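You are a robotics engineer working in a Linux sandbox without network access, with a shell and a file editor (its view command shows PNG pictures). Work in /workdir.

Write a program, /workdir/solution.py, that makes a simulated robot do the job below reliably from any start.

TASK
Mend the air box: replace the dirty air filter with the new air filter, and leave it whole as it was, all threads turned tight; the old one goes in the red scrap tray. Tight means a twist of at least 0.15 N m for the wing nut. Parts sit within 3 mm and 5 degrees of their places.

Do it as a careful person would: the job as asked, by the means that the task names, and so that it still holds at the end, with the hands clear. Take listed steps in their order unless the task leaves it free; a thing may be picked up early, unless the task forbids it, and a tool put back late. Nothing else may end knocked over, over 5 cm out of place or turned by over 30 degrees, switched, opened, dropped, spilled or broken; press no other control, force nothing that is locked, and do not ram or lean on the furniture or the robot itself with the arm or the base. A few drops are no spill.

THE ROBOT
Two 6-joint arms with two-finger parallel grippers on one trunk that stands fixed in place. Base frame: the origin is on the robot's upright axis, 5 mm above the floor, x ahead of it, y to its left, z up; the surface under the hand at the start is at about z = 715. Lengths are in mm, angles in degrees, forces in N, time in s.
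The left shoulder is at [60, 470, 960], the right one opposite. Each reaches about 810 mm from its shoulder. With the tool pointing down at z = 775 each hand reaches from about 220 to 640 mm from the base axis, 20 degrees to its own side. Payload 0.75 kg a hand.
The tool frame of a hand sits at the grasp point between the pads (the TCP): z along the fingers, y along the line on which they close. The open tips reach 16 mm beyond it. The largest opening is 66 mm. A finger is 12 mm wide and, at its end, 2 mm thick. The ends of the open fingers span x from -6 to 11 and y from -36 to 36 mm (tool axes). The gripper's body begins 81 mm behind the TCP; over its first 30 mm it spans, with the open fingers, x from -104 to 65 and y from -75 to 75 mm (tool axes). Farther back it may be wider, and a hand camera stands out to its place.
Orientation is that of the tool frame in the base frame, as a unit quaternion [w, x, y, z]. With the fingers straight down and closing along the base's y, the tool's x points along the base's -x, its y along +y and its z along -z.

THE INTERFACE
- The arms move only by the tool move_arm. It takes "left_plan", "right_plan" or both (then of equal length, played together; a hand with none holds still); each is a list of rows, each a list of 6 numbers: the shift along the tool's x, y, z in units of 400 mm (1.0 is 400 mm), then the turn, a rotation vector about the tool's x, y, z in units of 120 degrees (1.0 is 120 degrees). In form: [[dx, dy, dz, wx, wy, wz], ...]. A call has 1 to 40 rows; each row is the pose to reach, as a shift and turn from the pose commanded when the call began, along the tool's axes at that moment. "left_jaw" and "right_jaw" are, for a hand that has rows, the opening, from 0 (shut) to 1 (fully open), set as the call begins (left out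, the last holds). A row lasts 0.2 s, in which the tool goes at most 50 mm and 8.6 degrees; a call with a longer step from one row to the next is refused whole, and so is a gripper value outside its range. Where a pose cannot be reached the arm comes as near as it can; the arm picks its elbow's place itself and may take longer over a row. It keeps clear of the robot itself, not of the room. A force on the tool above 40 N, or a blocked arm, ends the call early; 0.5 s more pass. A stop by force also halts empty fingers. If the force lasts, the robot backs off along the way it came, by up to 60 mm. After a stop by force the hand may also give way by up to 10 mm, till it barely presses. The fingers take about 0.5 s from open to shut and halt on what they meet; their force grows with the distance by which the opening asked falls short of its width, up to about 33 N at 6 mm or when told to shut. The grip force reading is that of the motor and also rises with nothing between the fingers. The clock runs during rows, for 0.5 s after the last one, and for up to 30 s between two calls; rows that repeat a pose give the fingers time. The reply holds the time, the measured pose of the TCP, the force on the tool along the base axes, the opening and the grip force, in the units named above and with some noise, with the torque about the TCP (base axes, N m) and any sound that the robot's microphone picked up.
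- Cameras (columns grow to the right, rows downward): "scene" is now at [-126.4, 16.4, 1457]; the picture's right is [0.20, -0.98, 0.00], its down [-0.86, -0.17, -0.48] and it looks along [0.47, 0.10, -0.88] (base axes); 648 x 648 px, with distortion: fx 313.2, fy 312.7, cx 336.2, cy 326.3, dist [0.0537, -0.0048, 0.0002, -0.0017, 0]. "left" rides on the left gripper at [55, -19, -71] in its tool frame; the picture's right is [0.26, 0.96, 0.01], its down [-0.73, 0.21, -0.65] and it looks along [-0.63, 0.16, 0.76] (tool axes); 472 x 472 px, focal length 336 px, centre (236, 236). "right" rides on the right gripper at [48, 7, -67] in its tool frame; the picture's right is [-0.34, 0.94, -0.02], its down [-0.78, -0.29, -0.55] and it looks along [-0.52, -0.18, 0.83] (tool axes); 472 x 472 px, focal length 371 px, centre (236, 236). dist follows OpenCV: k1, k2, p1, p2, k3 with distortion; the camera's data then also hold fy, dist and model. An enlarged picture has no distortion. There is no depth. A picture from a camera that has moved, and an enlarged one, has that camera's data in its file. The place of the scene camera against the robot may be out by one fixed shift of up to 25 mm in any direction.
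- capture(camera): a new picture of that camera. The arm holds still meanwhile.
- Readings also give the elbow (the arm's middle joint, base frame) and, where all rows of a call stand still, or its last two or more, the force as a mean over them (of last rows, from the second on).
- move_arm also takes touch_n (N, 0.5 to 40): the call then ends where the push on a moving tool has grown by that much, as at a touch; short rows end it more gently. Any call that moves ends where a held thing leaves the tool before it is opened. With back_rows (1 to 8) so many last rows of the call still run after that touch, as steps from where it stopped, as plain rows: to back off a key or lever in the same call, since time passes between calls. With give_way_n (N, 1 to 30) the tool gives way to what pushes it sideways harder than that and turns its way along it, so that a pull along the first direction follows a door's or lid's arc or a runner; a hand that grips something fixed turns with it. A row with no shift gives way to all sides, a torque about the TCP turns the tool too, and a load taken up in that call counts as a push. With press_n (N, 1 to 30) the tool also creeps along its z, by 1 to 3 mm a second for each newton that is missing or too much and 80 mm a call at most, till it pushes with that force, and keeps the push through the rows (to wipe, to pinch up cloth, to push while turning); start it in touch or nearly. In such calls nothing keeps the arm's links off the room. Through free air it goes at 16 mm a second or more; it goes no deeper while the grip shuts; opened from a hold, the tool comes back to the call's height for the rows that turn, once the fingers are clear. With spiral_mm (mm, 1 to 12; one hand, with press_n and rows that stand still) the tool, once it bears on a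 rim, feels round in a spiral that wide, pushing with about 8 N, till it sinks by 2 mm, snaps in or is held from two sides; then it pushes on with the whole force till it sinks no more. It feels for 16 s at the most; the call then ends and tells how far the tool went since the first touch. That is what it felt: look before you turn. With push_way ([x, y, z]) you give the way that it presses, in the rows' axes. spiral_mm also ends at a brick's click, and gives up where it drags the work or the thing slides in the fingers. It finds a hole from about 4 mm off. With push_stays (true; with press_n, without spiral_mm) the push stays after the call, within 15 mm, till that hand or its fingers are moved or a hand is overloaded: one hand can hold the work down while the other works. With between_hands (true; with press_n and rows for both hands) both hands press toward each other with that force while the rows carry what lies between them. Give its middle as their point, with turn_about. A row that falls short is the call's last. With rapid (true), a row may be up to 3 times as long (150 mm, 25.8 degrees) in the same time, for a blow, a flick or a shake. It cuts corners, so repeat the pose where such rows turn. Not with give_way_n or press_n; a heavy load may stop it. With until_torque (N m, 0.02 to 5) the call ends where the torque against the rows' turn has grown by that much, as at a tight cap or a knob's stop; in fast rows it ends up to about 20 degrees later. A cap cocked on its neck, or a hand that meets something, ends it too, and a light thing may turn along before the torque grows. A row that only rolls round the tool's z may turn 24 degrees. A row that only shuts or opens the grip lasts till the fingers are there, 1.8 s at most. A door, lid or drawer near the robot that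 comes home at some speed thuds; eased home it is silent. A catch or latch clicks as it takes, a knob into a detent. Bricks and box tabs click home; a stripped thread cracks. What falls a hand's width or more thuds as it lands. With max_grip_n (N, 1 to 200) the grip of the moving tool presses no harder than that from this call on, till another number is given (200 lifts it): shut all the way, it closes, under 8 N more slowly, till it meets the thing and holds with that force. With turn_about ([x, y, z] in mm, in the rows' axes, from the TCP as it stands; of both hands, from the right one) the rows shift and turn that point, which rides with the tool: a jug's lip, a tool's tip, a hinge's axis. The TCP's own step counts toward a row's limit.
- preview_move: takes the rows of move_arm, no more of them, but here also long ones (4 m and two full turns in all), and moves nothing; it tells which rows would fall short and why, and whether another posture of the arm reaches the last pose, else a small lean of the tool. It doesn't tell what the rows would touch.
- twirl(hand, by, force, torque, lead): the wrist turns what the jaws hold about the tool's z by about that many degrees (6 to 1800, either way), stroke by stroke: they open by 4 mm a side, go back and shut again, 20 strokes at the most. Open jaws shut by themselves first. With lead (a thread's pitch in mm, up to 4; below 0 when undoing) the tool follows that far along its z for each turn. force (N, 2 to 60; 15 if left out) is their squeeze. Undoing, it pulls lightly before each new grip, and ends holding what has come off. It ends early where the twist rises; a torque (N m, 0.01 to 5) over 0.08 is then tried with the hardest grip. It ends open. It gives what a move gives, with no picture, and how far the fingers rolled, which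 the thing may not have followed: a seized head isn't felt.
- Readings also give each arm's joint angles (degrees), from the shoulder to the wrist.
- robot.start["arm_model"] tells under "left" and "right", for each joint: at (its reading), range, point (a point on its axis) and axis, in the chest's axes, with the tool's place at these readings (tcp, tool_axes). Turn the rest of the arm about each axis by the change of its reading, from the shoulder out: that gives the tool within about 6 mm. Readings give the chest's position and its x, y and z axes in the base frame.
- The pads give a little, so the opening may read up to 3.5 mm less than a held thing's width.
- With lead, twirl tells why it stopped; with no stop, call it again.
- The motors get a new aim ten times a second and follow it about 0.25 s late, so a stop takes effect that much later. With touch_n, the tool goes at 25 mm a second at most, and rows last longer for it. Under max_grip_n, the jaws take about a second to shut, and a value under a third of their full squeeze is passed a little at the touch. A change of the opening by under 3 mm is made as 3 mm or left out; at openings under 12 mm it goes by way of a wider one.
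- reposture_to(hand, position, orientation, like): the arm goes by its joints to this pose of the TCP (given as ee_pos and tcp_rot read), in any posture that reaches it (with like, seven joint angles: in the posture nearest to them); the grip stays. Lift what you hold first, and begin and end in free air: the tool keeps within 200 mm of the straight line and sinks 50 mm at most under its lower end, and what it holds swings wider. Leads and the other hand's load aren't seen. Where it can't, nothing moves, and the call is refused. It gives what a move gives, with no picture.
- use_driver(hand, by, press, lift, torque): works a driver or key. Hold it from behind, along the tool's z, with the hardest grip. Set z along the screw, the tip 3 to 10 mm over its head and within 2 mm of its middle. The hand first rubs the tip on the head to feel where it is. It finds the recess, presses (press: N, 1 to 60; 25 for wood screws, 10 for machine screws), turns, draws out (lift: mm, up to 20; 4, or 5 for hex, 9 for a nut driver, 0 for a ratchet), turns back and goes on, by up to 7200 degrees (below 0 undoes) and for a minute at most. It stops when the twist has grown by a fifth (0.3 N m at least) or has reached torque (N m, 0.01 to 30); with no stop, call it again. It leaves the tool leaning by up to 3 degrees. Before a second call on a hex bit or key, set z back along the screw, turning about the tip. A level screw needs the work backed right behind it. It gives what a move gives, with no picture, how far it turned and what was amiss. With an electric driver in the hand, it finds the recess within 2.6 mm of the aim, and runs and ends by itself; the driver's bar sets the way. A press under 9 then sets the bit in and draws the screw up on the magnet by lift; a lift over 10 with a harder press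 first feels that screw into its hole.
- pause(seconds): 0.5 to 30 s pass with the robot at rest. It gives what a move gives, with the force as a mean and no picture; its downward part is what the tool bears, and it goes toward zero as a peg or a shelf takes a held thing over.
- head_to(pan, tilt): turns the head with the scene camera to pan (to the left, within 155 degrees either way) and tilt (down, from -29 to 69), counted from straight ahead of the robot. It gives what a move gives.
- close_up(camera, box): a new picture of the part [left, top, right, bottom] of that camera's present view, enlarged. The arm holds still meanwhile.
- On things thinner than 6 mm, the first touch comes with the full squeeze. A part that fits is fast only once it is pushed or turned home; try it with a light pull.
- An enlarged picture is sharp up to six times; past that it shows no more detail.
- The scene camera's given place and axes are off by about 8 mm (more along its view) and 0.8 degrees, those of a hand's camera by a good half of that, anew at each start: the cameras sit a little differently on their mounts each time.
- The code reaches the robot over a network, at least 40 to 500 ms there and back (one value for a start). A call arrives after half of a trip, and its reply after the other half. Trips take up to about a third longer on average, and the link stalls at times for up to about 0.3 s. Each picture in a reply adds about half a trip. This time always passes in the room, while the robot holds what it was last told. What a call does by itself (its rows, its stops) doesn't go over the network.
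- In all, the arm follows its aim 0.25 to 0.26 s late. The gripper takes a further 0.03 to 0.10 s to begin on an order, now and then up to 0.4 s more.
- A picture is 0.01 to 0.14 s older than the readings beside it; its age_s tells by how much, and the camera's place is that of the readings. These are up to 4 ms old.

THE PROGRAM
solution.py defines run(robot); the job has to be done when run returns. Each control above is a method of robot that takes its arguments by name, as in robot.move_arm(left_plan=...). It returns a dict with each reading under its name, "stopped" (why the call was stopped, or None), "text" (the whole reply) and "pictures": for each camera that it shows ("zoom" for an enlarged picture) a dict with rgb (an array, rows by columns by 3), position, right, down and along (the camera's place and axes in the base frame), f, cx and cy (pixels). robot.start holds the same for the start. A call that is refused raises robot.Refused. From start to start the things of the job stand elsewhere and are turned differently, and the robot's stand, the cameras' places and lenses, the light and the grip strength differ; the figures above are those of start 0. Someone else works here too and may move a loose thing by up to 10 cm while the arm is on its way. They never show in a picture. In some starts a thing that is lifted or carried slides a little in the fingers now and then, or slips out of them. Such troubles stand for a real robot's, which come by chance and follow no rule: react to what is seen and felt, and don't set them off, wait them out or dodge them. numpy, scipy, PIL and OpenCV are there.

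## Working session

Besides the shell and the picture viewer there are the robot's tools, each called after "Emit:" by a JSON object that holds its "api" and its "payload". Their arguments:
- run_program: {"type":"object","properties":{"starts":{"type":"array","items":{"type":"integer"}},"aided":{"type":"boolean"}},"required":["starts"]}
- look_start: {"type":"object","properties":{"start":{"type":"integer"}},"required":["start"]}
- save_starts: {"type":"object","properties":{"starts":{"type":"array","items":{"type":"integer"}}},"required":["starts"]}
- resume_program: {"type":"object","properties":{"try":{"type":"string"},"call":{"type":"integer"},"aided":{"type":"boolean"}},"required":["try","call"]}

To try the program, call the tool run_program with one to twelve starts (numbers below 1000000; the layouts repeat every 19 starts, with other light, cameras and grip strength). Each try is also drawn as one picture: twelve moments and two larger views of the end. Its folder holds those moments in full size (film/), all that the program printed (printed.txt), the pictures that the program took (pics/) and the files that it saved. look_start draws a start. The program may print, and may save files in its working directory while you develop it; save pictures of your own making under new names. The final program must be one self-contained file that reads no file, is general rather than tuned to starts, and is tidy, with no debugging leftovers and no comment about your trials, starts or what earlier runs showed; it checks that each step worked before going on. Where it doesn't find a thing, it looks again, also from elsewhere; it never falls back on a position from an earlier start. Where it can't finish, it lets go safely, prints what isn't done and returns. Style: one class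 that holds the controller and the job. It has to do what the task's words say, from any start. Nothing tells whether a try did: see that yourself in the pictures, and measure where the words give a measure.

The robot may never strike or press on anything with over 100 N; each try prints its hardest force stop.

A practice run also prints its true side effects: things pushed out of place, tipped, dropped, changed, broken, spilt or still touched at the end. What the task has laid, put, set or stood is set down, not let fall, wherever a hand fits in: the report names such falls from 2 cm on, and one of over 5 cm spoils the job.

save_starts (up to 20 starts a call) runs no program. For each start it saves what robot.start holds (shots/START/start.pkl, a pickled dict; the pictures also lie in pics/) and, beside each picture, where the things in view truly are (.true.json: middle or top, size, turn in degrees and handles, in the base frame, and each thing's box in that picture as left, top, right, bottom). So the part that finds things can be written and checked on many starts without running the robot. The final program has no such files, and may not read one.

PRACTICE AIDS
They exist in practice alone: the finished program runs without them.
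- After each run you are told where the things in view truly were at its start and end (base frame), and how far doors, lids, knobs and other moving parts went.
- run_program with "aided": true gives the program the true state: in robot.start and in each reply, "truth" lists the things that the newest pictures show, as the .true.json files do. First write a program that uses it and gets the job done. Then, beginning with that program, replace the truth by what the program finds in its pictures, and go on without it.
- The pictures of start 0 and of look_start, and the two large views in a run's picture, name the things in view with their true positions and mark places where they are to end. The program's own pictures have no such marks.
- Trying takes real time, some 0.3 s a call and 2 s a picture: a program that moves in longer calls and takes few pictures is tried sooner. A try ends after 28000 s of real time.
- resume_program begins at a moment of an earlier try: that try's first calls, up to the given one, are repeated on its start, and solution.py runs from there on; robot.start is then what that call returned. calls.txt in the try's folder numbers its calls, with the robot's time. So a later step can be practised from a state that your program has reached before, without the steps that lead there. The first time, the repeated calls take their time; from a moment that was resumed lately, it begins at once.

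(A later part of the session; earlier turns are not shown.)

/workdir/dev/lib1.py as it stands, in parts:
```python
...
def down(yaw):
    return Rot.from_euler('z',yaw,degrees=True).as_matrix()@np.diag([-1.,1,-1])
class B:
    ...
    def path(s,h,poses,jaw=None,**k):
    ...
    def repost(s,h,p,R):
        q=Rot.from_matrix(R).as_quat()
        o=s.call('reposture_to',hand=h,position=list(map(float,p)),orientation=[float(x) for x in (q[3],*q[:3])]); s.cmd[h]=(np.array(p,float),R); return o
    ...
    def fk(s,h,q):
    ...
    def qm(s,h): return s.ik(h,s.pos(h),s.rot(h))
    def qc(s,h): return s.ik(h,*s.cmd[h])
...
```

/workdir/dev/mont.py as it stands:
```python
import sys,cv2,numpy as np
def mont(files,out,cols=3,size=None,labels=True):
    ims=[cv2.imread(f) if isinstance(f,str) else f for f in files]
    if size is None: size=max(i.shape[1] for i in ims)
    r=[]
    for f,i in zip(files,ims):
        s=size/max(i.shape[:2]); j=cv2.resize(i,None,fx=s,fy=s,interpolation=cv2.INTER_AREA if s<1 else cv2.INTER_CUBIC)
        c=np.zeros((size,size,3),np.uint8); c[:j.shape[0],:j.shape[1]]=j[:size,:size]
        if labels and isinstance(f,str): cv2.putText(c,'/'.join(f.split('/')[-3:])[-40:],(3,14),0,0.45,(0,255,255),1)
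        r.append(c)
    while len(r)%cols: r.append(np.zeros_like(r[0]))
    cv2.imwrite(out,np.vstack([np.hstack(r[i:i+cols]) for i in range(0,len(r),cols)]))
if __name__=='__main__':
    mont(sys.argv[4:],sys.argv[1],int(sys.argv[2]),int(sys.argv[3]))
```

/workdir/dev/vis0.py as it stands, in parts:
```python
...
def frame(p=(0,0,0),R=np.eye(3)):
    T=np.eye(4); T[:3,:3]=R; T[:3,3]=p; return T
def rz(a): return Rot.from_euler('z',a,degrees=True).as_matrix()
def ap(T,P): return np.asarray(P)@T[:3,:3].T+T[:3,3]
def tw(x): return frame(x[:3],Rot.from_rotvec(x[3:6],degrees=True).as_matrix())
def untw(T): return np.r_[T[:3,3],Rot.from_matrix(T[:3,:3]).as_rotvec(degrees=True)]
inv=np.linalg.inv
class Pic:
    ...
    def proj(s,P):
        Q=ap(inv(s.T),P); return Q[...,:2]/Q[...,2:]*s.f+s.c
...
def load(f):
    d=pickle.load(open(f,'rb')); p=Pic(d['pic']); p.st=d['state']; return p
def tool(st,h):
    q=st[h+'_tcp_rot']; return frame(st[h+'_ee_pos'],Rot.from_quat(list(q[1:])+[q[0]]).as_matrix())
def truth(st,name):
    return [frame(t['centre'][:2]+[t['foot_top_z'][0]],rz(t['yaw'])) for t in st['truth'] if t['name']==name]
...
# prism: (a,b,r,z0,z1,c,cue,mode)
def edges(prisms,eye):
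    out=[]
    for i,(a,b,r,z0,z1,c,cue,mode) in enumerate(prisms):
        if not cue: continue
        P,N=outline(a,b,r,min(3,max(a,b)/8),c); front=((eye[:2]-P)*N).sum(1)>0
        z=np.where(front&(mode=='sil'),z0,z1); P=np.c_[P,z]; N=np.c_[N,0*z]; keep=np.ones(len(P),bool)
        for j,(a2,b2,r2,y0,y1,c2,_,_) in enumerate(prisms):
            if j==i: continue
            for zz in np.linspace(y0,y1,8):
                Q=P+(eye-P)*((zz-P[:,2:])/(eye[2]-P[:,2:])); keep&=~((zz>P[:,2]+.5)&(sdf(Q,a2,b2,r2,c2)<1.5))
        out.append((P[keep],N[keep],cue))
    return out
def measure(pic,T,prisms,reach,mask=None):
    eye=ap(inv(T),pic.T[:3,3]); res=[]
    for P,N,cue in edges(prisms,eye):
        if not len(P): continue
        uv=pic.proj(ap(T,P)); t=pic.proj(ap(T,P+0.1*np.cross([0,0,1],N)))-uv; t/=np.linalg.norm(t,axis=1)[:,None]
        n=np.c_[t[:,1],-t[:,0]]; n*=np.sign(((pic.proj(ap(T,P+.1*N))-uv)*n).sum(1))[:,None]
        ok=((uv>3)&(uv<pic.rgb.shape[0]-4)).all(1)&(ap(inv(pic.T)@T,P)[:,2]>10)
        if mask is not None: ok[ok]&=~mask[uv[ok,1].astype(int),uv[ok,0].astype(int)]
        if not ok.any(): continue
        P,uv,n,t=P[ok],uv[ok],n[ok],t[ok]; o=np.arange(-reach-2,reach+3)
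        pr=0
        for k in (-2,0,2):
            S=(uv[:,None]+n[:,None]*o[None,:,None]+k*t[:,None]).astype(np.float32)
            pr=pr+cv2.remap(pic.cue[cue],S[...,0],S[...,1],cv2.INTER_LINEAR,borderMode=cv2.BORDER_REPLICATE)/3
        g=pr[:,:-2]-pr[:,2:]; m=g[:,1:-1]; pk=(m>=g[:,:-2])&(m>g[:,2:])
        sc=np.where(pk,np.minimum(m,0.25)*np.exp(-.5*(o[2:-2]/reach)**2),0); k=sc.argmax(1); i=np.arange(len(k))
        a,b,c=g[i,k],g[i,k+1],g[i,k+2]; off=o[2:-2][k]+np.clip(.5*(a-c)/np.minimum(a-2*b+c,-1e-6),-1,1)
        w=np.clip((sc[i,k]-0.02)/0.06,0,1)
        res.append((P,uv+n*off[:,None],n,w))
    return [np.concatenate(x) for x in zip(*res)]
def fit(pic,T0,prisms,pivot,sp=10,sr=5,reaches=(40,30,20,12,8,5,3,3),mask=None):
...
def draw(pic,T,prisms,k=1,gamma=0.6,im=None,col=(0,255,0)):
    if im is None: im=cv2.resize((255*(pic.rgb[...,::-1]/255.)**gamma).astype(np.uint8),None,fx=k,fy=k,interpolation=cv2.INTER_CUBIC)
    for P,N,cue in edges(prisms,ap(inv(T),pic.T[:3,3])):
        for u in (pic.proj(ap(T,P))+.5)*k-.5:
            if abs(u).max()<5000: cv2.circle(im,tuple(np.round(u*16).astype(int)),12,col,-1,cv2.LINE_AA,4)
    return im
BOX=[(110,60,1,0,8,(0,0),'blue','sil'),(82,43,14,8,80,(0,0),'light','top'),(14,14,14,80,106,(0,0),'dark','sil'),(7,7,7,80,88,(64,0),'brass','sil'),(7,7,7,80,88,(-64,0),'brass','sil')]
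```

View /workdir/dev/m1.png

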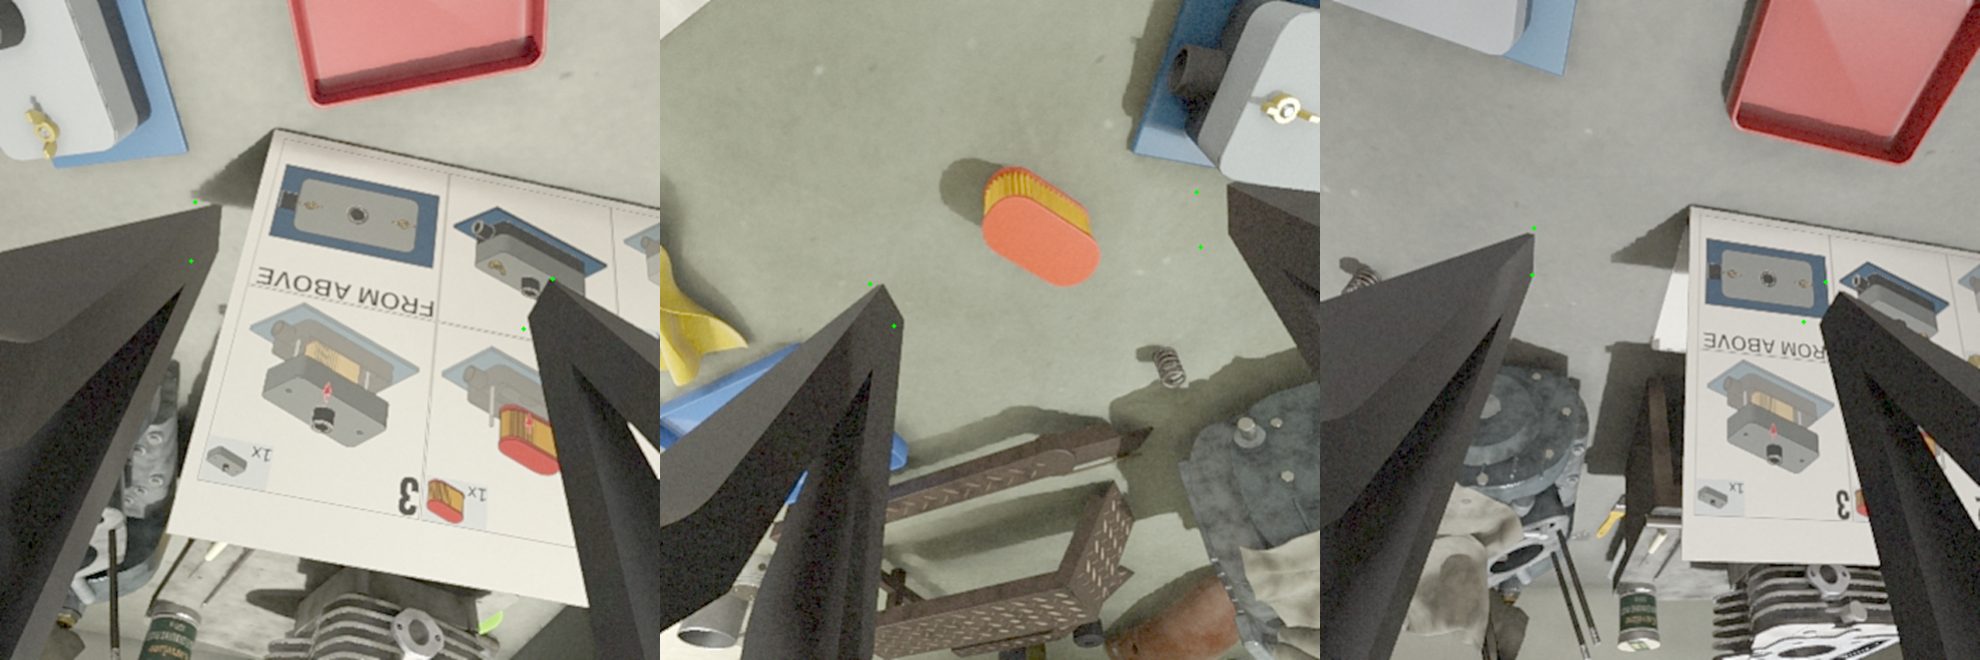

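```bash
cd /workdir/dev && python3 - <<'E'
s=open('vis0.py').read()
s=s.replace("out.append((P[keep],N[keep],cue))","out.append((P[keep],np.cross([0,0,1],N[keep]),N[keep],cue))")
s=s.replace("for P,N,cue in edges(prisms,eye):","for P,Tn,N,cue in edges(prisms,eye):").replace("P+0.1*np.cross([0,0,1],N)","P+0.1*Tn")
s=s.replace("for P,N,cue in edges(prisms,ap(","for P,Tn,N,cue in edges(prisms,ap(")
s=s.replace("def edges(prisms,eye):\n","def edges(prisms,eye):\n    if callable(prisms): return prisms(eye)\n")
open('vis0.py','w').write(s)
E
cat > t4.py <<'E'
from vis0 import *
from mont import mont
def fingers(g,w=66):
    xa,xb,y0,t0,s1,s2,sy,si=g
    def f(eye):
        out=[]
        for s in (1,-1):
            for A,B,N,n in (((xa+1,y0,16),(xb-1,y0,16),(0,0,1),10),((xa-s1*1,y0+si,15),(xa-s1*24,y0+si*24,-8),(-1,0,0),14),((xb+s2*1,y0+t0+sy*1,15),(xb+s2*24,y0+t0+sy*24,-8),(0,1,0),14)):
                m=np.array([1,s,1]); A=(np.array(A)+[0,w/2,0])*m; B=(np.array(B)+[0,w/2,0])*m
                out.append((np.linspace(A,B,n),np.tile(B-A,(n,1))/np.linalg.norm(B-A),np.tile(np.array(N)*m,(n,1)),'dark'))
        return [tuple(np.vstack([o[i] for o in out]) for i in range(3))+('dark',)]
    return f
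def coarse(p,H,model):
    P,Tn,N,_=model(None)[0]; best=[]
    S=np.array(np.meshgrid(*[np.arange(-9,9.1,1.)]*3)).reshape(3,-1).T
    uv=p.proj(ap(H,P[None]+S[:,None])); u0=p.proj(ap(H,P)); t=p.proj(ap(H,P+.1*Tn))-u0; t/=np.linalg.norm(t,axis=1)[:,None]
    n=np.c_[t[:,1],-t[:,0]]; n*=np.sign(((p.proj(ap(H,P+.1*N))-u0)*n).sum(1))[:,None]
    sm=lambda U:cv2.remap(p.cue['dark'],U[...,0].astype(np.float32),U[...,1].astype(np.float32),cv2.INTER_LINEAR,borderMode=cv2.BORDER_REPLICATE)
    sc=np.clip(sm(uv-3*n)-sm(uv+3*n),-.2,.6).mean(1); return S[sc.argmax()]
if __name__=='__main__':
    g=np.array([-5,5,0,1,.25,.25,.4,0]); data=[]
    for f in sorted(glob.glob('../shots/*/start.pkl')):
        d=pickle.load(open(f,'rb'))
        for h in ('left','right'):
            p=Pic(d['pictures'][h]); p.cue={'dark':p.cue['dark']}; H=tool(d,h); data.append([p,H,H@frame(coarse(p,H,fingers(g))),f,h])
    for it in range(6):
        A=np.eye(8)*1e-3;bb=np.zeros(8); qs=[]
        for D in data:
            p,H,T=D[:3]; T,q,n=fit(p,T,fingers(g),H[:3,3],sp=5,sr=.05,reaches=(8,5,3,3) if it<3 else (3,3)); D[2]=T; qs.append(q)
            P,uv,n,w=measure(p,T,fingers(g),6 if it<3 else 3); allP=fingers(g)(None)[0][0]; idx=[np.argmin(np.linalg.norm(allP-x,axis=1)) for x in P]
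            C=inv(H)@p.T
            x0=untw(inv(C)@inv(H)@T@C)
            F=lambda z:((p.proj(ap(H@C@tw(z[:6])@inv(C),fingers(z[6:])(None)[0][0][idx]))-uv)*n).sum(1)
            z=np.r_[x0,g]; r=F(z); J=np.array([(F(z+1e-4*e)-r)/1e-4 for e in np.eye(14)]).T; W=w/(1+(r/(2 if it<3 else .7))**2)
            Hh=J.T@(J*W[:,None]); gr=J.T@(W*r); L=np.diag([1/2.7**2]*3+[1/.3**2]*3); Hh[:6,:6]+=L; gr[:6]+=L@x0
            K=Hh[6:,:6]@inv(Hh[:6,:6]); A+=Hh[6:,6:]-K@Hh[:6,6:]; bb+=gr[6:]-K@gr[:6]
        g=g-np.linalg.solve(A,bb); X=np.array([untw(inv(D[1])@D[2]) for D in data]); print(np.round(g,3).tolist(),np.mean(qs).round(2),X.mean(0),X.std(0))
    print(np.sqrt(np.diag(inv(A))),np.sort(qs)[:10],abs(X).max(0))
    for D in data:
        if D[3].split('/')[2] in '038' : print(D[3:],untw(inv(D[1])@D[2]))
    mont([draw(D[0],D[2],fingers(g),1.4,.45) for D in data[:3]],'m1.png',3,660)
E
python3 t4.py
```

```text
[-1.037, 8.65, -0.04, 1.59, 0.321, 0.227, 0.395, 0.067] 0.63 [ 3.69  0.43 -0.55  0.    0.   -0.  ] [3.39 2.98 4.13 0.01 0.   0.01]
[-0.012, 10.321, -0.033, 0.533, 0.297, 0.231, 0.383, 0.067] 0.61 [ 1.51  0.5  -0.62  0.    0.   -0.  ] [3.92 3.07 4.28 0.02 0.   0.02]
[0.126, 10.334, -0.076, 0.736, 0.303, 0.228, 0.387, 0.073] 0.66 [ 0.21  0.53 -0.56  0.    0.   -0.01] [3.94 3.17 4.41 0.03 0.01 0.04]
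[0.376, 10.234, -0.086, 1.336, 0.324, 0.221, 0.401, 0.083] 0.68 [ 0.15  0.51 -0.64  0.    0.   -0.01] [3.96 3.17 4.41 0.05 0.01 0.06]
[0.374, 10.06, -0.097, 1.7, 0.339, 0.214, 0.414, 0.09] 0.7 [-0.04  0.51 -0.62  0.    0.01 -0.  ] [4.01 3.18 4.42 0.06 0.01 0.08]
[0.34, 9.93, -0.092, 1.907, 0.349, 0.211, 0.421, 0.094] 0.72 [-0.03  0.49 -0.69 -0.    0.01  0.  ] [4.03 3.2  4.52 0.07 0.02 0.1 ]
[0.36 0.36 0.12 0.27 0.01 0.01 0.01 0.  ] [0.16 0.19 0.22 0.23 0.24 0.25 0.28 0.28 0.28 0.29] [ 9.88  8.93 11.04  0.19  0.05  0.23]
['../shots/0/start.pkl', 'left'] [ 5.31  3.54 -4.57 -0.    0.    0.  ]
['../shots/0/start.pkl', 'right'] [ 8.96 -2.53 -8.64 -0.01  0.01  0.02]
['../shots/3/start.pkl', 'left'] [-7.22  3.19  6.51 -0.04 -0.01  0.03]
['../shots/3/start.pkl', 'right'] [-0.96  2.13 -1.25 -0.12  0.03  0.16]
['../shots/8/start.pkl', 'left'] [-1.72 -1.41 -5.51 -0.11 -0.    0.1 ]
['../shots/8/start.pkl', 'right'] [ 0.52  0.66 -4.73 -0.02  0.05  0.03]
```

```bash
cd /workdir && cat dev/lib1.py > solution.py; cat >> solution.py <<'E'
def run(robot):
    b=B(robot); rec=[]
    b.repost('right',[300,-400,1050],down(0))
    for h,sg in (('left',1),('right',-1)):
      for r,z in ((300,1000),(300,900),(380,880),(450,1000),(450,890),(520,890),(520,1000),(570,890),(585,880)):
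        b.repost(h,[60+r*.75,sg*(470-r*.66),z],down(0)); q0=b.qc(h)
        for d in ((2,2,2,2,2,2),(3,3,3,3,3,3),(-2,-2,-2,-2,-2,-2),(-3,-4,-3,-3,-3,-3),(2,-5,2,2,-5,2),(3,-6,3,3,-6,3),(-2,0,-2,-2,2,-2),(-3,1,-3,-3,3,-3)):
            qa=b.qm(h); qs=b.qc(h); q=q0+d
            b.path(h,[b.fk(h,qs+(q-qs)*t)[:2] for t in (.2,.4,.6,.8,1,1,1)])
            rec.append((h,qa,b.qm(h),q,b.s[h+'_wrist_force'],b.s[h+'_ft_torque'],b.o['stopped']))
      b.repost(h,[300,sg*400,1050],down(0))
    pickle.dump((rec,robot.start['arm_model']),open('rec.pkl','wb'))
E
cat > dev/t5.py <<'E'
import pickle,glob,numpy as np
np.set_printoptions(precision=2,suppress=True,linewidth=200)
for f in sorted(glob.glob('/workdir/runs/007*/rec.pkl')):
  rec,am=pickle.load(open(f,'rb'))
  for h in ('left','right'):
    R=[r for r in rec if r[0]==h and not r[-1]]; qa,qm,qc=[np.array([r[i] for r in R]) for i in (1,2,3)]
    u=np.sin(np.radians(qm[:,1]+11.3)); v=np.sin(np.radians(qm[:,1]+qm[:,2])); out=[]
    for j in range(6):
      for sg in (1,-1):
        m=(qm-qa)[:,j]*sg>.5; A=np.c_[np.ones(len(u)),u,v][:,[[0],[0,1,2],[0,2],[0],[0],[0]][j]]
        c=np.linalg.lstsq(A[m],(qc-qm)[m,j],rcond=None)[0]; out.append(f"j{j}{'+-'[sg<0]}{c} s{np.std(A[m]@c-(qc-qm)[m,j]):.2f}")
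    print(f[-14:],h,*out)
E
```

```text
(no output)
```

Emit:
{"api": "run_program", "payload": {"starts": [7,13], "aided": true}}

```text
start 7: the program ran to its end; ended at 316 s after 165 calls; force stops 0; side effects: none; picture: runs/007_start7/film.png
truly, at the start (base frame, mm): black air box middle [461.0, 10.0, 761.0], turned -176.0 degrees; new air filter middle [437.0, -312.0, 744.0], turned -14.0 degrees; grey air box cover middle [461.0, 10.0, 789.0], turned -176.0 degrees; wing nut middle [525.0, 15.0, 804.0], turned -176.0 degrees; wing nut middle [398.0, 6.0, 804.0], turned -176.0 degrees; scrap top [671.0, 255.0, 720.0], turned -103.0 degrees; red scrap tray middle [671.0, 255.0, 733.0], turned -103.0 degrees
truly, at the end (base frame, mm): black air box middle [461.0, 10.0, 761.0], turned -176.0 degrees; new air filter middle [437.0, -312.0, 744.0], turned -14.0 degrees; grey air box cover middle [461.0, 10.0, 789.0], turned -176.0 degrees; wing nut middle [525.0, 15.0, 804.0], turned -176.0 degrees; wing nut middle [398.0, 6.0, 804.0], turned -176.0 degrees; scrap top [671.0, 255.0, 720.0], turned -103.0 degrees; blue tray middle [241.0, -560.0, 730.0], turned -129.0 degrees; valve spring middle [578.0, -306.0, 735.0], turned -143.0 degrees; small rag middle [697.0, -335.0, 894.0], its own corners [[668.0, -273.0, 886.0], [639.0, -344.0, 873.0], [725.0, -396.0, 905.0], [760.0, -323.0, 897.0]], 79% lying open

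start 13: the program ran to its end; ended at 345 s after 165 calls; force stops 0; side effects: none; picture: runs/007_start13/film.png
truly, at the start (base frame, mm): black air box middle [454.0, 52.0, 773.0], turned -42.0 degrees; new air filter middle [596.0, -162.0, 756.0], turned 98.0 degrees; grey air box cover middle [454.0, 52.0, 801.0], turned -42.0 degrees; wing nut middle [406.0, 95.0, 816.0], turned -42.0 degrees; wing nut middle [501.0, 10.0, 816.0], turned -42.0 degrees; scrap top [332.0, 341.0, 732.0], turned -73.0 degrees; red scrap tray middle [332.0, 341.0, 745.0], turned -73.0 degrees; air box leaflet middle [537.0, 495.0, 861.0], turned -76.0 degrees
truly, at the end (base frame, mm): black air box middle [454.0, 52.0, 773.0], turned -42.0 degrees; new air filter middle [596.0, -162.0, 756.0], turned 98.0 degrees; grey air box cover middle [454.0, 52.0, 801.0], turned -42.0 degrees; wing nut middle [406.0, 95.0, 816.0], turned -42.0 degrees; wing nut middle [501.0, 10.0, 816.0], turned -42.0 degrees; scrap top [332.0, 341.0, 732.0], turned -73.0 degrees; red scrap tray middle [332.0, 341.0, 745.0], turned -73.0 degrees; air box leaflet middle [537.0, 495.0, 861.0], turned -76.0 degrees; yellow cloth middle [494.0, -465.0, 745.0], its own corners [[424.0, -418.0, 729.0], [482.0, -497.0, 729.0], [601.0, -523.0, 729.0], [596.0, -411.0, 738.0]], 24% lying open
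```

```bash
cd /workdir; python3 dev/t5.py
```

```text
tart13/rec.pkl left j0+[0.12] s0.12 j0-[-0.13] s0.07 j1+[-0.03 -0.33  0.11] s0.11 j1-[-1.12 -0.9  -0.82] s0.72 j2+[ 0.65 -0.66] s0.24 j2-[-0.7  -0.09] s0.31 j3+[0.18] s0.16 j3-[-0.15] s0.12 j4+[0.27] s0.15 j4-[-0.2] s0.21 j5+[0.01] s0.25 j5-[-0.18] s0.18
tart13/rec.pkl right j0+[0.11] s0.08 j0-[-0.1] s0.10 j1+[ 0.19 -0.36 -0.13] s0.14 j1-[-0.6  -1.78 -0.95] s0.17 j2+[ 1.33 -1.41] s0.28 j2-[-1.89  1.13] s0.42 j3+[0.17] s0.12 j3-[-0.1] s0.16 j4+[0.34] s0.20 j4-[-0.32] s0.25 j5+[0.14] s0.16 j5-[-0.2] s0.17
start7/rec.pkl left j0+[0.14] s0.10 j0-[-0.17] s0.10 j1+[ 0.36 -0.46 -0.33] s0.18 j1-[-0.77 -1.73 -0.76] s0.18 j2+[ 1.23 -1.38] s0.25 j2-[-2.89  2.36] s0.47 j3+[0.14] s0.16 j3-[-0.16] s0.15 j4+[0.25] s0.22 j4-[-0.27] s0.25 j5+[0.13] s0.23 j5-[-0.17] s0.15
start7/rec.pkl right j0+[0.11] s0.12 j0-[-0.16] s0.09 j1+[ 0.53 -0.6  -0.42] s0.20 j1-[-1.13 -1.67 -0.4 ] s0.17 j2+[ 0.62 -0.81] s0.32 j2-[-1.78  1.2 ] s0.46 j3+[0.18] s0.15 j3-[-0.14] s0.15 j4+[0.27] s0.27 j4-[-0.2] s0.21 j5+[0.12] s0.19 j5-[-0.17] s0.18
```

```bash
cd /workdir; cat > dev/t5.py <<'E'
import pickle,glob,numpy as np
np.set_printoptions(precision=2,suppress=True,linewidth=200)
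R=[]
for f in sorted(glob.glob('/workdir/runs/007*/rec.pkl')):
  rec,am=pickle.load(open(f,'rb')); R+=[r for r in rec if not r[-1]]
qa,qm,qc=[np.array([r[i] for r in R]) for i in (1,2,3)]
for k in range(9):
    print(qm[k*8,1:3],'j1',(qc-qm)[k*8:k*8+8,1],'j2',(qc-qm)[k*8:k*8+8,2])
u=np.sin(np.radians(qm[:,1]+11.3)); v=np.sin(np.radians(qm[:,1]+qm[:,2]))
from scipy.optimize import least_squares
for j in (1,2):
  for sg in (1,-1):
    m=(qm-qa)[:,j]*sg>.5; A=np.c_[np.ones(len(u)),u,v-1][m]; y=(qc-qm)[m,j]
    c=least_squares(lambda c:A@c-y,np.zeros(3),loss='cauchy',f_scale=.3).x; print(j,sg,c,np.median(abs(A@c-y))*1.48)
E
python3 dev/t5.py
```

```text
[ -8.02 114.51] j1 [ 0.13  0.03 -1.73 -1.75 -1.69 -1.88  0.    0.12] j2 [ 0.09  0.14 -0.89 -0.73  0.15  0.3  -0.83 -0.84]
[ -0.36 127.03] j1 [ 0.08  0.   -1.84 -1.89 -1.63 -1.76  0.04 -0.07] j2 [ 0.04  0.1  -0.79 -0.66 -0.02  0.12 -0.78 -0.65]
[ 15.07 111.06] j1 [-0.07 -0.12 -2.32 -2.29 -2.18 -2.22 -0.02  0.  ] j2 [ 0.01  0.22 -0.71 -0.69  0.2   0.28 -0.84 -0.84]
[20.4  78.72] j1 [-0.08 -0.13 -2.65 -2.61 -2.36 -2.35 -0.11  0.06] j2 [ 0.    0.07 -0.43 -0.65 -0.04 -0.01 -0.9  -1.17]
[25.86 92.02] j1 [-0.15 -0.28 -2.5  -2.58 -2.45 -2.4  -0.04 -0.17] j2 [ 0.07  0.12 -0.95 -0.8   0.13 -0.04 -1.07 -0.72]
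[39.29 69.21] j1 [-0.12 -0.21 -2.73 -2.85 -2.77 -2.72 -0.23 -0.4 ] j2 [-0.22 -0.16 -0.88 -0.68 -0.01 -0.1  -0.81 -0.54]
[37.65 51.99] j1 [-0.63 -0.1  -2.84 -2.66 -2.84 -2.84 -0.19 -0.01] j2 [-0.4  -0.35 -0.86 -1.07  0.15  0.29 -0.84 -0.96]
[53.06 43.83] j1 [-0.36  0.08 -2.93 -3.15 -3.22 -2.95 -0.46 -0.32] j2 [ 0.19  0.42 -0.77 -0.29  0.5  -0.15 -0.65 -0.8 ]
[59.43 33.18] j1 [-0.13  1.39 -2.97 -3.41 -2.73 -3.13 -0.05 -0.2 ] j2 [ 0.04  0.04 -1.07  0.54 -0.87 -0.16 -1.52 -1.07]
1 1 [ 0.07 -0.41 -0.12] 0.12710072429178293
1 -1 [-1.59 -1.67 -0.72] 0.13832149426100085
2 1 [ 0.07 -0.2  -0.37] 0.21659529042434822
2 -1 [-0.79 -0.02 -0.03] 0.2104944990980862
```

```bash
cd /workdir && cat > dev/lib2.py <<'E'
import numpy as np, cv2, pickle
from scipy.spatial.transform import Rotation as Rot
np.set_printoptions(precision=2,suppress=True,linewidth=200)
LOG=open('log.txt','w')
def log(*a): print(*a,file=LOG,flush=True)
E
sed -n '/^def frame/,$p' dev/vis0.py >> dev/lib2.py; sed -n '/^def fingers/,/^if __name/p' dev/t4.py | head -n -1 >> dev/lib2.py
cat >> dev/lib2.py <<'E'
G=[0.3,10,0,1.5,.33,.22,.41,.08]
FLIP=np.diag([-1.,1,-1])
def down(yaw): return rz(yaw)@FLIP
def between(A,B,t):
    w=Rot.from_matrix(B[:3,:3]@A[:3,:3].T).as_rotvec()
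    return frame(A[:3,3]+(B[:3,3]-A[:3,3])*t,Rot.from_rotvec(w*t).as_matrix()@A[:3,:3])
class B:
    J=[0,1,3,4,5,6]
    def __init__(s,robot):
        s.r=robot; s.s=dict(robot.start); s.n=0; s.o=s.s; H=('left','right')
        s.cmd={h:tool(s.s,h) for h in H}; s.bias={h:np.zeros((2,6)) for h in H}
        s.Rw={h:np.eye(3) for h in H}; s.d={h:np.zeros(3) for h in H}; s.mount={h:np.zeros(3) for h in H}
    def call(s,name,**k):
        o=getattr(s.r,name)(**k); s.s.update(o); s.o=o; return o
    def extra(s):
        return [l for l in s.o['text'].split('\n') if not l.startswith(('time','left_','right_','chest','head pan','taken')) and 'joints allow' not in l]
    def read(s,h): return tool(s.s,h)
    def true(s,h):
        T=s.read(h); return frame(T[:3,3]+s.d[h],s.Rw[h]@T[:3,:3])
    def unfix(s,h,T): return frame(T[:3,3]-s.d[h],s.Rw[h].T@T[:3,:3])
    def fk(s,h,q):
        m=s.r.start['arm_model'][h]; R=np.eye(3); t=np.array([0,0,960.]); ax=[];pt=[]
        for j,a in zip(s.J,q):
            u=np.array(m['axis'][j]); u/=np.linalg.norm(u); c=np.array(m['point'][j])
            ax.append(R@u); pt.append(R@c+t)
            M=cv2.Rodrigues(u*np.radians(a-m['at'][j]))[0]
            t=t+R@(c-M@c); R=R@M
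        p=R@m['tcp']+t; T=R@Rot.from_matrix(np.array(m['tool_axes']).T).as_matrix(); ax=np.array(ax)
        return frame(p,T),np.c_[np.cross(ax,p-np.array(pt)),ax*200].T*np.pi/180
    def ik(s,h,T,q=None):
        q=np.array(s.s[h+'_joint angles'])[s.J] if q is None else q.copy()
        for i in range(30):
            T1,Jm=s.fk(h,q); e=np.r_[T[:3,3]-T1[:3,3],200*cv2.Rodrigues(T[:3,:3]@T1[:3,:3].T)[0].ravel()]
            if np.linalg.norm(e)<1e-2: break
            d=np.linalg.solve(Jm.T@Jm+1e-3*np.eye(6),Jm.T@e); q=q+d*min(1,15/abs(d).max())
        return q
    def band(s,h,q):
        u=np.sin(np.radians(q[1]+11.3)); v=np.sin(np.radians(q[1]+q[2]))-1
        return np.array([[-.13,-1.59-1.67*u-.72*v,-.8,-.15,-.24,-.17],[.13,.07-.41*u-.12*v,.03,.16,.28,.13]])+s.bias[h]
    def send(s,h,poses,jaw=None,**k):
        rows=[(untw(inv(s.cmd[h])@T)/[400,400,400,120,120,120]).tolist() for T in poses]
        a={h+'_plan':rows}
        if jaw is not None: a[h+'_jaw']=jaw/66
        o=s.call('move_arm',**a,**k)
        s.cmd[h]=s.read(h) if o['stopped'] else poses[-1]
        return o
    def track(s,h,path,hold=1,**k):
        q=s.ik(h,s.read(h)); qs=[q]
        for T in path: qs.append(s.ik(h,s.unfix(h,T),qs[-1]))
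        dead=np.array([.02,.025,.04,.06,.06,.1]); poses=[]; at=q.copy(); first=None
        for q in qs[1:]:
            lo,hi=s.band(h,q); d=q-at; mv=abs(d)>dead; at=np.where(mv,q,at)
            if first is None: way=np.where(abs(qs[-1]-qs[0])>dead,np.sign(qs[-1]-qs[0]),0)
            way=np.where(mv,np.sign(d),way); lag=(lo+hi)/2+way*(hi-lo)/2
            if first is None: first=1; poses.append(s.fk(h,qs[0]+lag)[0])
            poses.append(s.fk(h,q+lag)[0])
        poses+=[poses[-1]]*hold
        while poses:
            o=s.send(h,poses[:40],**k); poses=poses[40:]
            if o['stopped']: break
        s.err=qs[-1]-s.ik(h,s.read(h)); s.way=way
        return o
    def go(s,h,T,step=25,astep=6,**k):
        A=s.true(h); x=untw(inv(A)@T); n=int(np.ceil(max(np.linalg.norm(x[:3])/step,np.linalg.norm(x[3:])/astep,.1)))
        return s.track(h,[between(A,T,(i+1)/n) for i in range(n)],**k)
    def settle(s,h,T,tol=.6,tries=6):
        es=[]
        for i in range(tries+1):
            x=untw(inv(T)@s.true(h)); e=np.linalg.norm(x[:3]); es.append(round(e,1))
            if e<tol and np.linalg.norm(x[3:])<1 or i==tries: break
            s.go(h,T)
        log('   settle',*es)
    def roll(s,h,T,a,dz=0,astep=7.5,**k):
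        n=int(np.ceil(abs(a)/astep))
        return s.track(h,[T@frame([0,0,dz*(i+1)/n],rz(a*(i+1)/n)) for i in range(n)],**k)
    def jaw(s,h,w,**k): return s.send(h,[s.cmd[h]],jaw=w,**k)
    def snap(s,cam,tag,box=None):
        o=s.call('capture',camera=cam) if box is None else s.call('close_up',camera=cam,box=[int(x) for x in box])
        p=dict(list(o['pictures'].values())[0] if box is not None else o['pictures'][cam]); P=Pic(p)
        if cam!='scene':
            P.T=s.true(cam)@frame(-s.mount[cam])@inv(s.read(cam))@P.T
            p.update(position=P.T[:3,3],right=P.T[:3,0],down=P.T[:3,1],along=P.T[:3,2])
        P.name=f'{s.n:02d}_{tag}'; cv2.imwrite(P.name+'.png',p['rgb'][...,::-1])
        st={k:v for k,v in s.s.items() if k!='pictures'}; st['tool']=s.true(cam) if cam!='scene' else None; st['box']=getattr(s,'box',None)
        pickle.dump(dict(pic=p,cam=cam,state=st),open(P.name+'.pkl','wb'))
        s.n+=1
        return P
    def zoom(s,pt,tag,half=54):
        u=Pic(s.r.start['pictures']['scene']).proj(np.array(pt)); return s.snap('scene',tag,[*(u-half),*(u+half)])
    def fmask(s,h,p):
        m=np.zeros(p.rgb.shape[:2],np.uint8); w=s.s[h+'_opening']/2
        for sg in (1,-1):
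            P=[[x,sg*(w+y),z] for z,xs,ys in ((17,(-1,11),(-.5,3)),(-40,(-20,24),(-.5,30))) for x in xs for y in ys]+[[-30,sg*(w+y),-62] for y in (-.5,60)]
            cv2.fillConvexPoly(m,cv2.convexHull(p.proj(ap(s.true(h),P)).astype(np.int32)),1)
        return cv2.dilate(m,np.ones((9,9)))>0
    def calib(s,h):
        p=s.snap(h,'cal'); H=s.true(h); m=fingers(G,s.s[h+'_opening'])
        T,q,n=fit(p,H@frame(coarse(p,H,m)),m,H[:3,3],sp=5,sr=.02,reaches=(8,5,3,3)); s.mount[h]+=(inv(H)@T)[:3,3]; log('mount',s.mount[h],q)
    def look(s,h,model,wide=False):
        p=s.snap(h,'look'); H=s.true(h); C=frame(H[:3,3]); mask=s.fmask(h,p); rng=np.random.default_rng(0)
        if wide: c=[fit(p,C@tw(rng.normal(size=6)*[5,5,5,2.5,2.5,3]*(i>0))@inv(C)@s.box,model,H[:3,3],mask=mask) for i in range(10)]
        else: c=[fit(p,s.box,model,H[:3,3],3,.7,r,mask=mask) for r in ((16,10,6,4,3,3),(6,4,3,3))]
        T,q,n=max(c,key=lambda x:x[1]*x[2]); im=draw(p,T,model); im[mask,2]=90; cv2.imwrite(p.name+'.png',im)
        Hn=s.box@inv(T)@H; Rd=s.read(h); s.d[h]=Hn[:3,3]-Rd[:3,3]; s.Rw[h]=Hn[:3,:3]@Rd[:3,:3].T
        log(p.name,'d',s.d[h],untw(frame(R=s.Rw[h]))[3:],'q %.2f'%q,n)
    def show(s,h,tag='',ref=None):
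        ref=s.ref if ref is None else ref
        log(tag,'t',s.s['time'],untw(inv(ref)@s.true(h)@frame(R=FLIP))[:3].round(1),'q6',s.s[h+'_joint angles'][6],'F',s.s[h+'_wrist_force'],'T',s.s[h+'_ft_torque'][2],'o',s.s[h+'_opening'],s.s[h+'_finger_force'],*s.extra())
    def tr(s,name): return [(t['centre'],t['yaw'],t['tilt']) for t in s.s['truth'] if t['name']==name]
E
cat dev/lib2.py > solution.py; cat >> solution.py <<'E'
def run(robot):
    b=B(robot); h='left'; b.box=truth(b.s,'black air box')[0]
    N=b.ref=b.box@frame([64,0,80])
    at=lambda z,y=0,x=0:N@frame([x,0,z],down(180+y))
    b.go(h,at(100)); b.calib(h); b.look(h,BOX,True)
    b.go(h,at(70)); b.look(h,BOX)
    b.go(h,at(50,-90)); b.look(h,BOX); b.calib(h); b.look(h,BOX)
    b.settle(h,at(40,-90)); b.look(h,BOX)
    b.go(h,at(22,-90),step=5,jaw=42); b.settle(h,at(22,-90)); b.look(h,BOX); b.settle(h,at(22,-90)); b.show(h)
    b.jaw(h,0); b.show(h,'grip'); b.snap(h,'grip'); b.zoom(N[:3,3],'grip')
    z=22
    for i in range(8):
        b.roll(h,at(z,-90),-180); b.show(h,'turned'); b.snap(h,'turned'); log(b.tr('wing nut'),b.tr('black air box'))
        b.jaw(h,42); b.roll(h,at(z,90),180); b.settle(h,at(z,-90)); b.snap(h,'back'); b.jaw(h,0); b.show(h,'grip')
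    b.jaw(h,42); b.go(h,at(70,-90))
E
```

```text
(no output)
```

Emit:
{"api": "run_program", "payload": {"starts": [3], "aided": true}}

```text
start 3: the program ran to its end; ended at 239 s after 131 calls; force stops 0; side effects: none; picture: runs/008_start3/film.png
truly, at the start (base frame, mm): black air box middle [385.0, 147.0, 760.0], turned -157.0 degrees; new air filter middle [422.0, -179.0, 743.0], turned -84.0 degrees; grey air box cover middle [385.0, 147.0, 788.0], turned -157.0 degrees; wing nut middle [444.0, 172.0, 803.0], turned -157.0 degrees; wing nut middle [326.0, 123.0, 803.0], turned -157.0 degrees; scrap top [309.0, 381.0, 719.0], turned -64.0 degrees; valve spring middle [499.0, -22.0, 734.0], turned -113.0 degrees; red scrap tray middle [309.0, 381.0, 732.0], turned -64.0 degrees; air box leaflet middle [506.0, 527.0, 848.0], turned -86.0 degrees; T-handle scraper middle [738.0, 370.0, 909.0], turned 167.0 degrees; cream-handled pick middle [736.0, 343.0, 908.0], turned -15.0 degrees; small rag middle [726.0, 40.0, 892.0], its own corners [[663.0, 66.0, 885.0], [689.0, -6.0, 872.0], [788.0, 14.0, 904.0], [764.0, 91.0, 896.0]], 79% lying open; narrow oily rag middle [738.0, 140.0, 896.0], its own corners [[663.0, 125.0, 882.0], [738.0, 63.0, 890.0], [807.0, 152.0, 916.0], [730.0, 213.0, 910.0]], 76% lying open; cylinder head middle [778.0, 499.0, 954.0], turned -100.0 degrees
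truly, at the end (base frame, mm): black air box middle [387.0, 147.0, 760.0], turned -157.0 degrees; new air filter middle [422.0, -179.0, 743.0], turned -84.0 degrees; grey air box cover middle [387.0, 147.0, 788.0], turned -157.0 degrees; wing nut middle [328.0, 123.0, 807.0], turned -153.0 degrees; scrap top [309.0, 381.0, 719.0], turned -64.0 degrees; valve spring middle [499.0, -22.0, 734.0], turned -113.0 degrees; red scrap tray middle [309.0, 381.0, 732.0], turned -64.0 degrees; small rag middle [726.0, 40.0, 892.0], its own corners [[663.0, 66.0, 885.0], [689.0, -6.0, 872.0], [788.0, 14.0, 904.0], [764.0, 91.0, 896.0]], 79% lying open; narrow oily rag middle [738.0, 140.0, 896.0], its own corners [[663.0, 125.0, 882.0], [738.0, 63.0, 890.0], [807.0, 152.0, 916.0], [730.0, 213.0, 910.0]], 76% lying open; T-handle scraper middle [738.0, 370.0, 909.0], turned 167.0 degrees; air box leaflet middle [506.0, 527.0, 848.0], turned -86.0 degrees; cream-handled pick middle [736.0, 343.0, 908.0], turned -15.0 degrees
```

```bash
cd /workdir; d=$(ls -d runs/* | tail -1); cat $d/log.txt | sed 's/  */ /g; s/\.0\b//g' | cut -c1-220;  python3 dev/mont.py dev/m1.png 4 472 $d/{03,07,08,09,10,11,24,25}_*.png
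```

```text
mount [-7.43 2.64 6.25] 0.9041095890410958
01_look d [-1.57 -0.67 3.35] [-3.01 0.78 3.44] q 0.80 410
02_look d [-1.41 -1.19 3.19] [-2.94 0.84 3.72] q 0.77 366
03_look d [-1.89 -2.86 3.22] [-2.94 1.65 3.8 ] q 0.76 178
mount [-7.13 2.8 6.8 ] 0.726027397260274
05_look d [-1.87 -2.57 2.68] [-2.91 1.65 3.81] q 0.77 177
 settle 13.9 6.9 6.6 4.9 4.8 5 5.1
06_look d [-2.14 -2.55 2.72] [-2.78 1.55 3.8 ] q 0.70 171
 settle 6.5 5.4 5.2 5.1 5.2 5 5.1
07_look d [-2.02 -2.77 2.58] [-2.84 1.5 3.94] q 0.67 133
 settle 5.1 4.3 4.2 4.1 4.3 4.5 4.4
 t 42.4 [-1.8 1.7 25.7] q6 -15 F [-0.9, 1.4, 3.4] T 0.02 o 42 0.1
grip t 44.1 [-0. 1.5 24.5] q6 -15 F [-4.5, 6.7, 3.3] T -0.01 o 29.6 25.9
turned t 51.2 [ 0.1 0.4 25. ] q6 164.5 F [3.9, -8.6, -5.3] T -0.11 o 29.6 25.6
[([445, 172, 803], -157, 0), ([326, 123, 804], 23, 0)] [([386, 147, 760], -157, 0)]
 settle 6.1 5.9 4.8 4.4 4.3 4.2 4
grip t 69.3 [-0.1 2.3 24.9] q6 -15.3 F [5.6, -7, 7] T 0.04 o 29.6 25.9
turned t 75.3 [-0. -0. 25.4] q6 164.6 F [0.2, -3.5, -5.5] T -0.1 o 29.6 25.7
[([445, 172, 803], -157, 0), ([327, 123, 804], -157, 0)] [([386, 147, 760], -157, 0)]
 settle 5.5 4.7 3.7 3.9 3.9 4.1 3.8
grip t 93 [-0.3 0.8 24.9] q6 -15.3 F [-4.6, 5.7, 3.7] T -0.03 o 29.6 26.4
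turned t 99 [-0.1 1.2 25.2] q6 164.4 F [3.9, -7.5, -6.3] T -0.01 o 29.6 26.6
[([445, 172, 803], -157, 0), ([327, 123, 805], 23, 0)] [([386, 147, 760], -157, 0)]
 settle 6.1 5.3 5.3 5.5 5.2 5.2 5.1
grip t 117.1 [-0.4 2.5 25.8] q6 -15.3 F [0, -2.1, 6.5] T 0.04 o 29.6 25.3
turned t 123.1 [-0.5 -0.2 26. ] q6 164.7 F [0.9, -4.1, -2.7] T -0.09 o 29.6 26.1
[([445, 172, 803], -157, 0), ([327, 123, 805], -156, 0)] [([386, 147, 760], -157, 0)]
 settle 6.6 5.8 5.1 5.1 5.2 4 4.5
grip t 140.8 [-0.7 2.1 25.5] q6 -15.3 F [-0.5, 1.4, 3.3] T -0.02 o 29.6 26.1
turned t 146.8 [-0.6 0.6 25.7] q6 164.7 F [2.8, -5.6, -6.2] T -0.07 o 29.6 26.3
[([445, 172, 803], -157, 0), ([327, 123, 806], 25, 0)] [([386, 147, 760], -157, 0)]
 settle 6.9 6.2 6.2 6 6 5.2 5.3
grip t 164.6 [-0.7 3. 25.9] q6 -15.2 F [1.7, -2.9, 5.1] T 0.04 o 29.6 26.1
turned t 170.8 [-0.9 -0.1 26.1] q6 164.5 F [1.1, -1.6, -3.4] T -0.06 o 29.6 26.6
[([445, 172, 803], -157, 0), ([327, 123, 806], -155, 0)] [([386, 147, 760], -157, 0)]
 settle 5.7 4.9 4.6 4.3 4.4 4.3 4.3
grip t 188.8 [-1. 2.3 25.5] q6 -15.3 F [-2, 1.7, 3.4] T 0.04 o 29.6 26.2
turned t 194.8 [-0.9 0.1 25.6] q6 164.7 F [4.5, -4.9, -5.6] T -0.01 o 29.6 25.8
[([446, 172, 803], -157, 0), ([328, 123, 807], 26, 0)] [([387, 147, 760], -157, 0)]
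 settle 7.2 6.4 5.7 4.8 4.7 5.3 5
grip t 212.5 [-1.1 2.2 26.1] q6 -15.1 F [-0.4, 0.6, 5.2] T 0.04 o 29.6 26.4
turned t 218.5 [-1. 0.5 26.3] q6 164.7 F [3.5, -6.6, -5.3] T -0.07 o 29.6 26.3
[([446, 172, 803], -157, 0), ([328, 123, 807], -153, 0)] [([387, 147, 760], -157, 0)]
 settle 7 5.7 5.2 4.5 4.5 4.5 4.6
grip t 236.1 [-1.1 2.6 25.5] q6 -15.3 F [2.8, -6, 4] T 0.04 o 29.6 26.2
```

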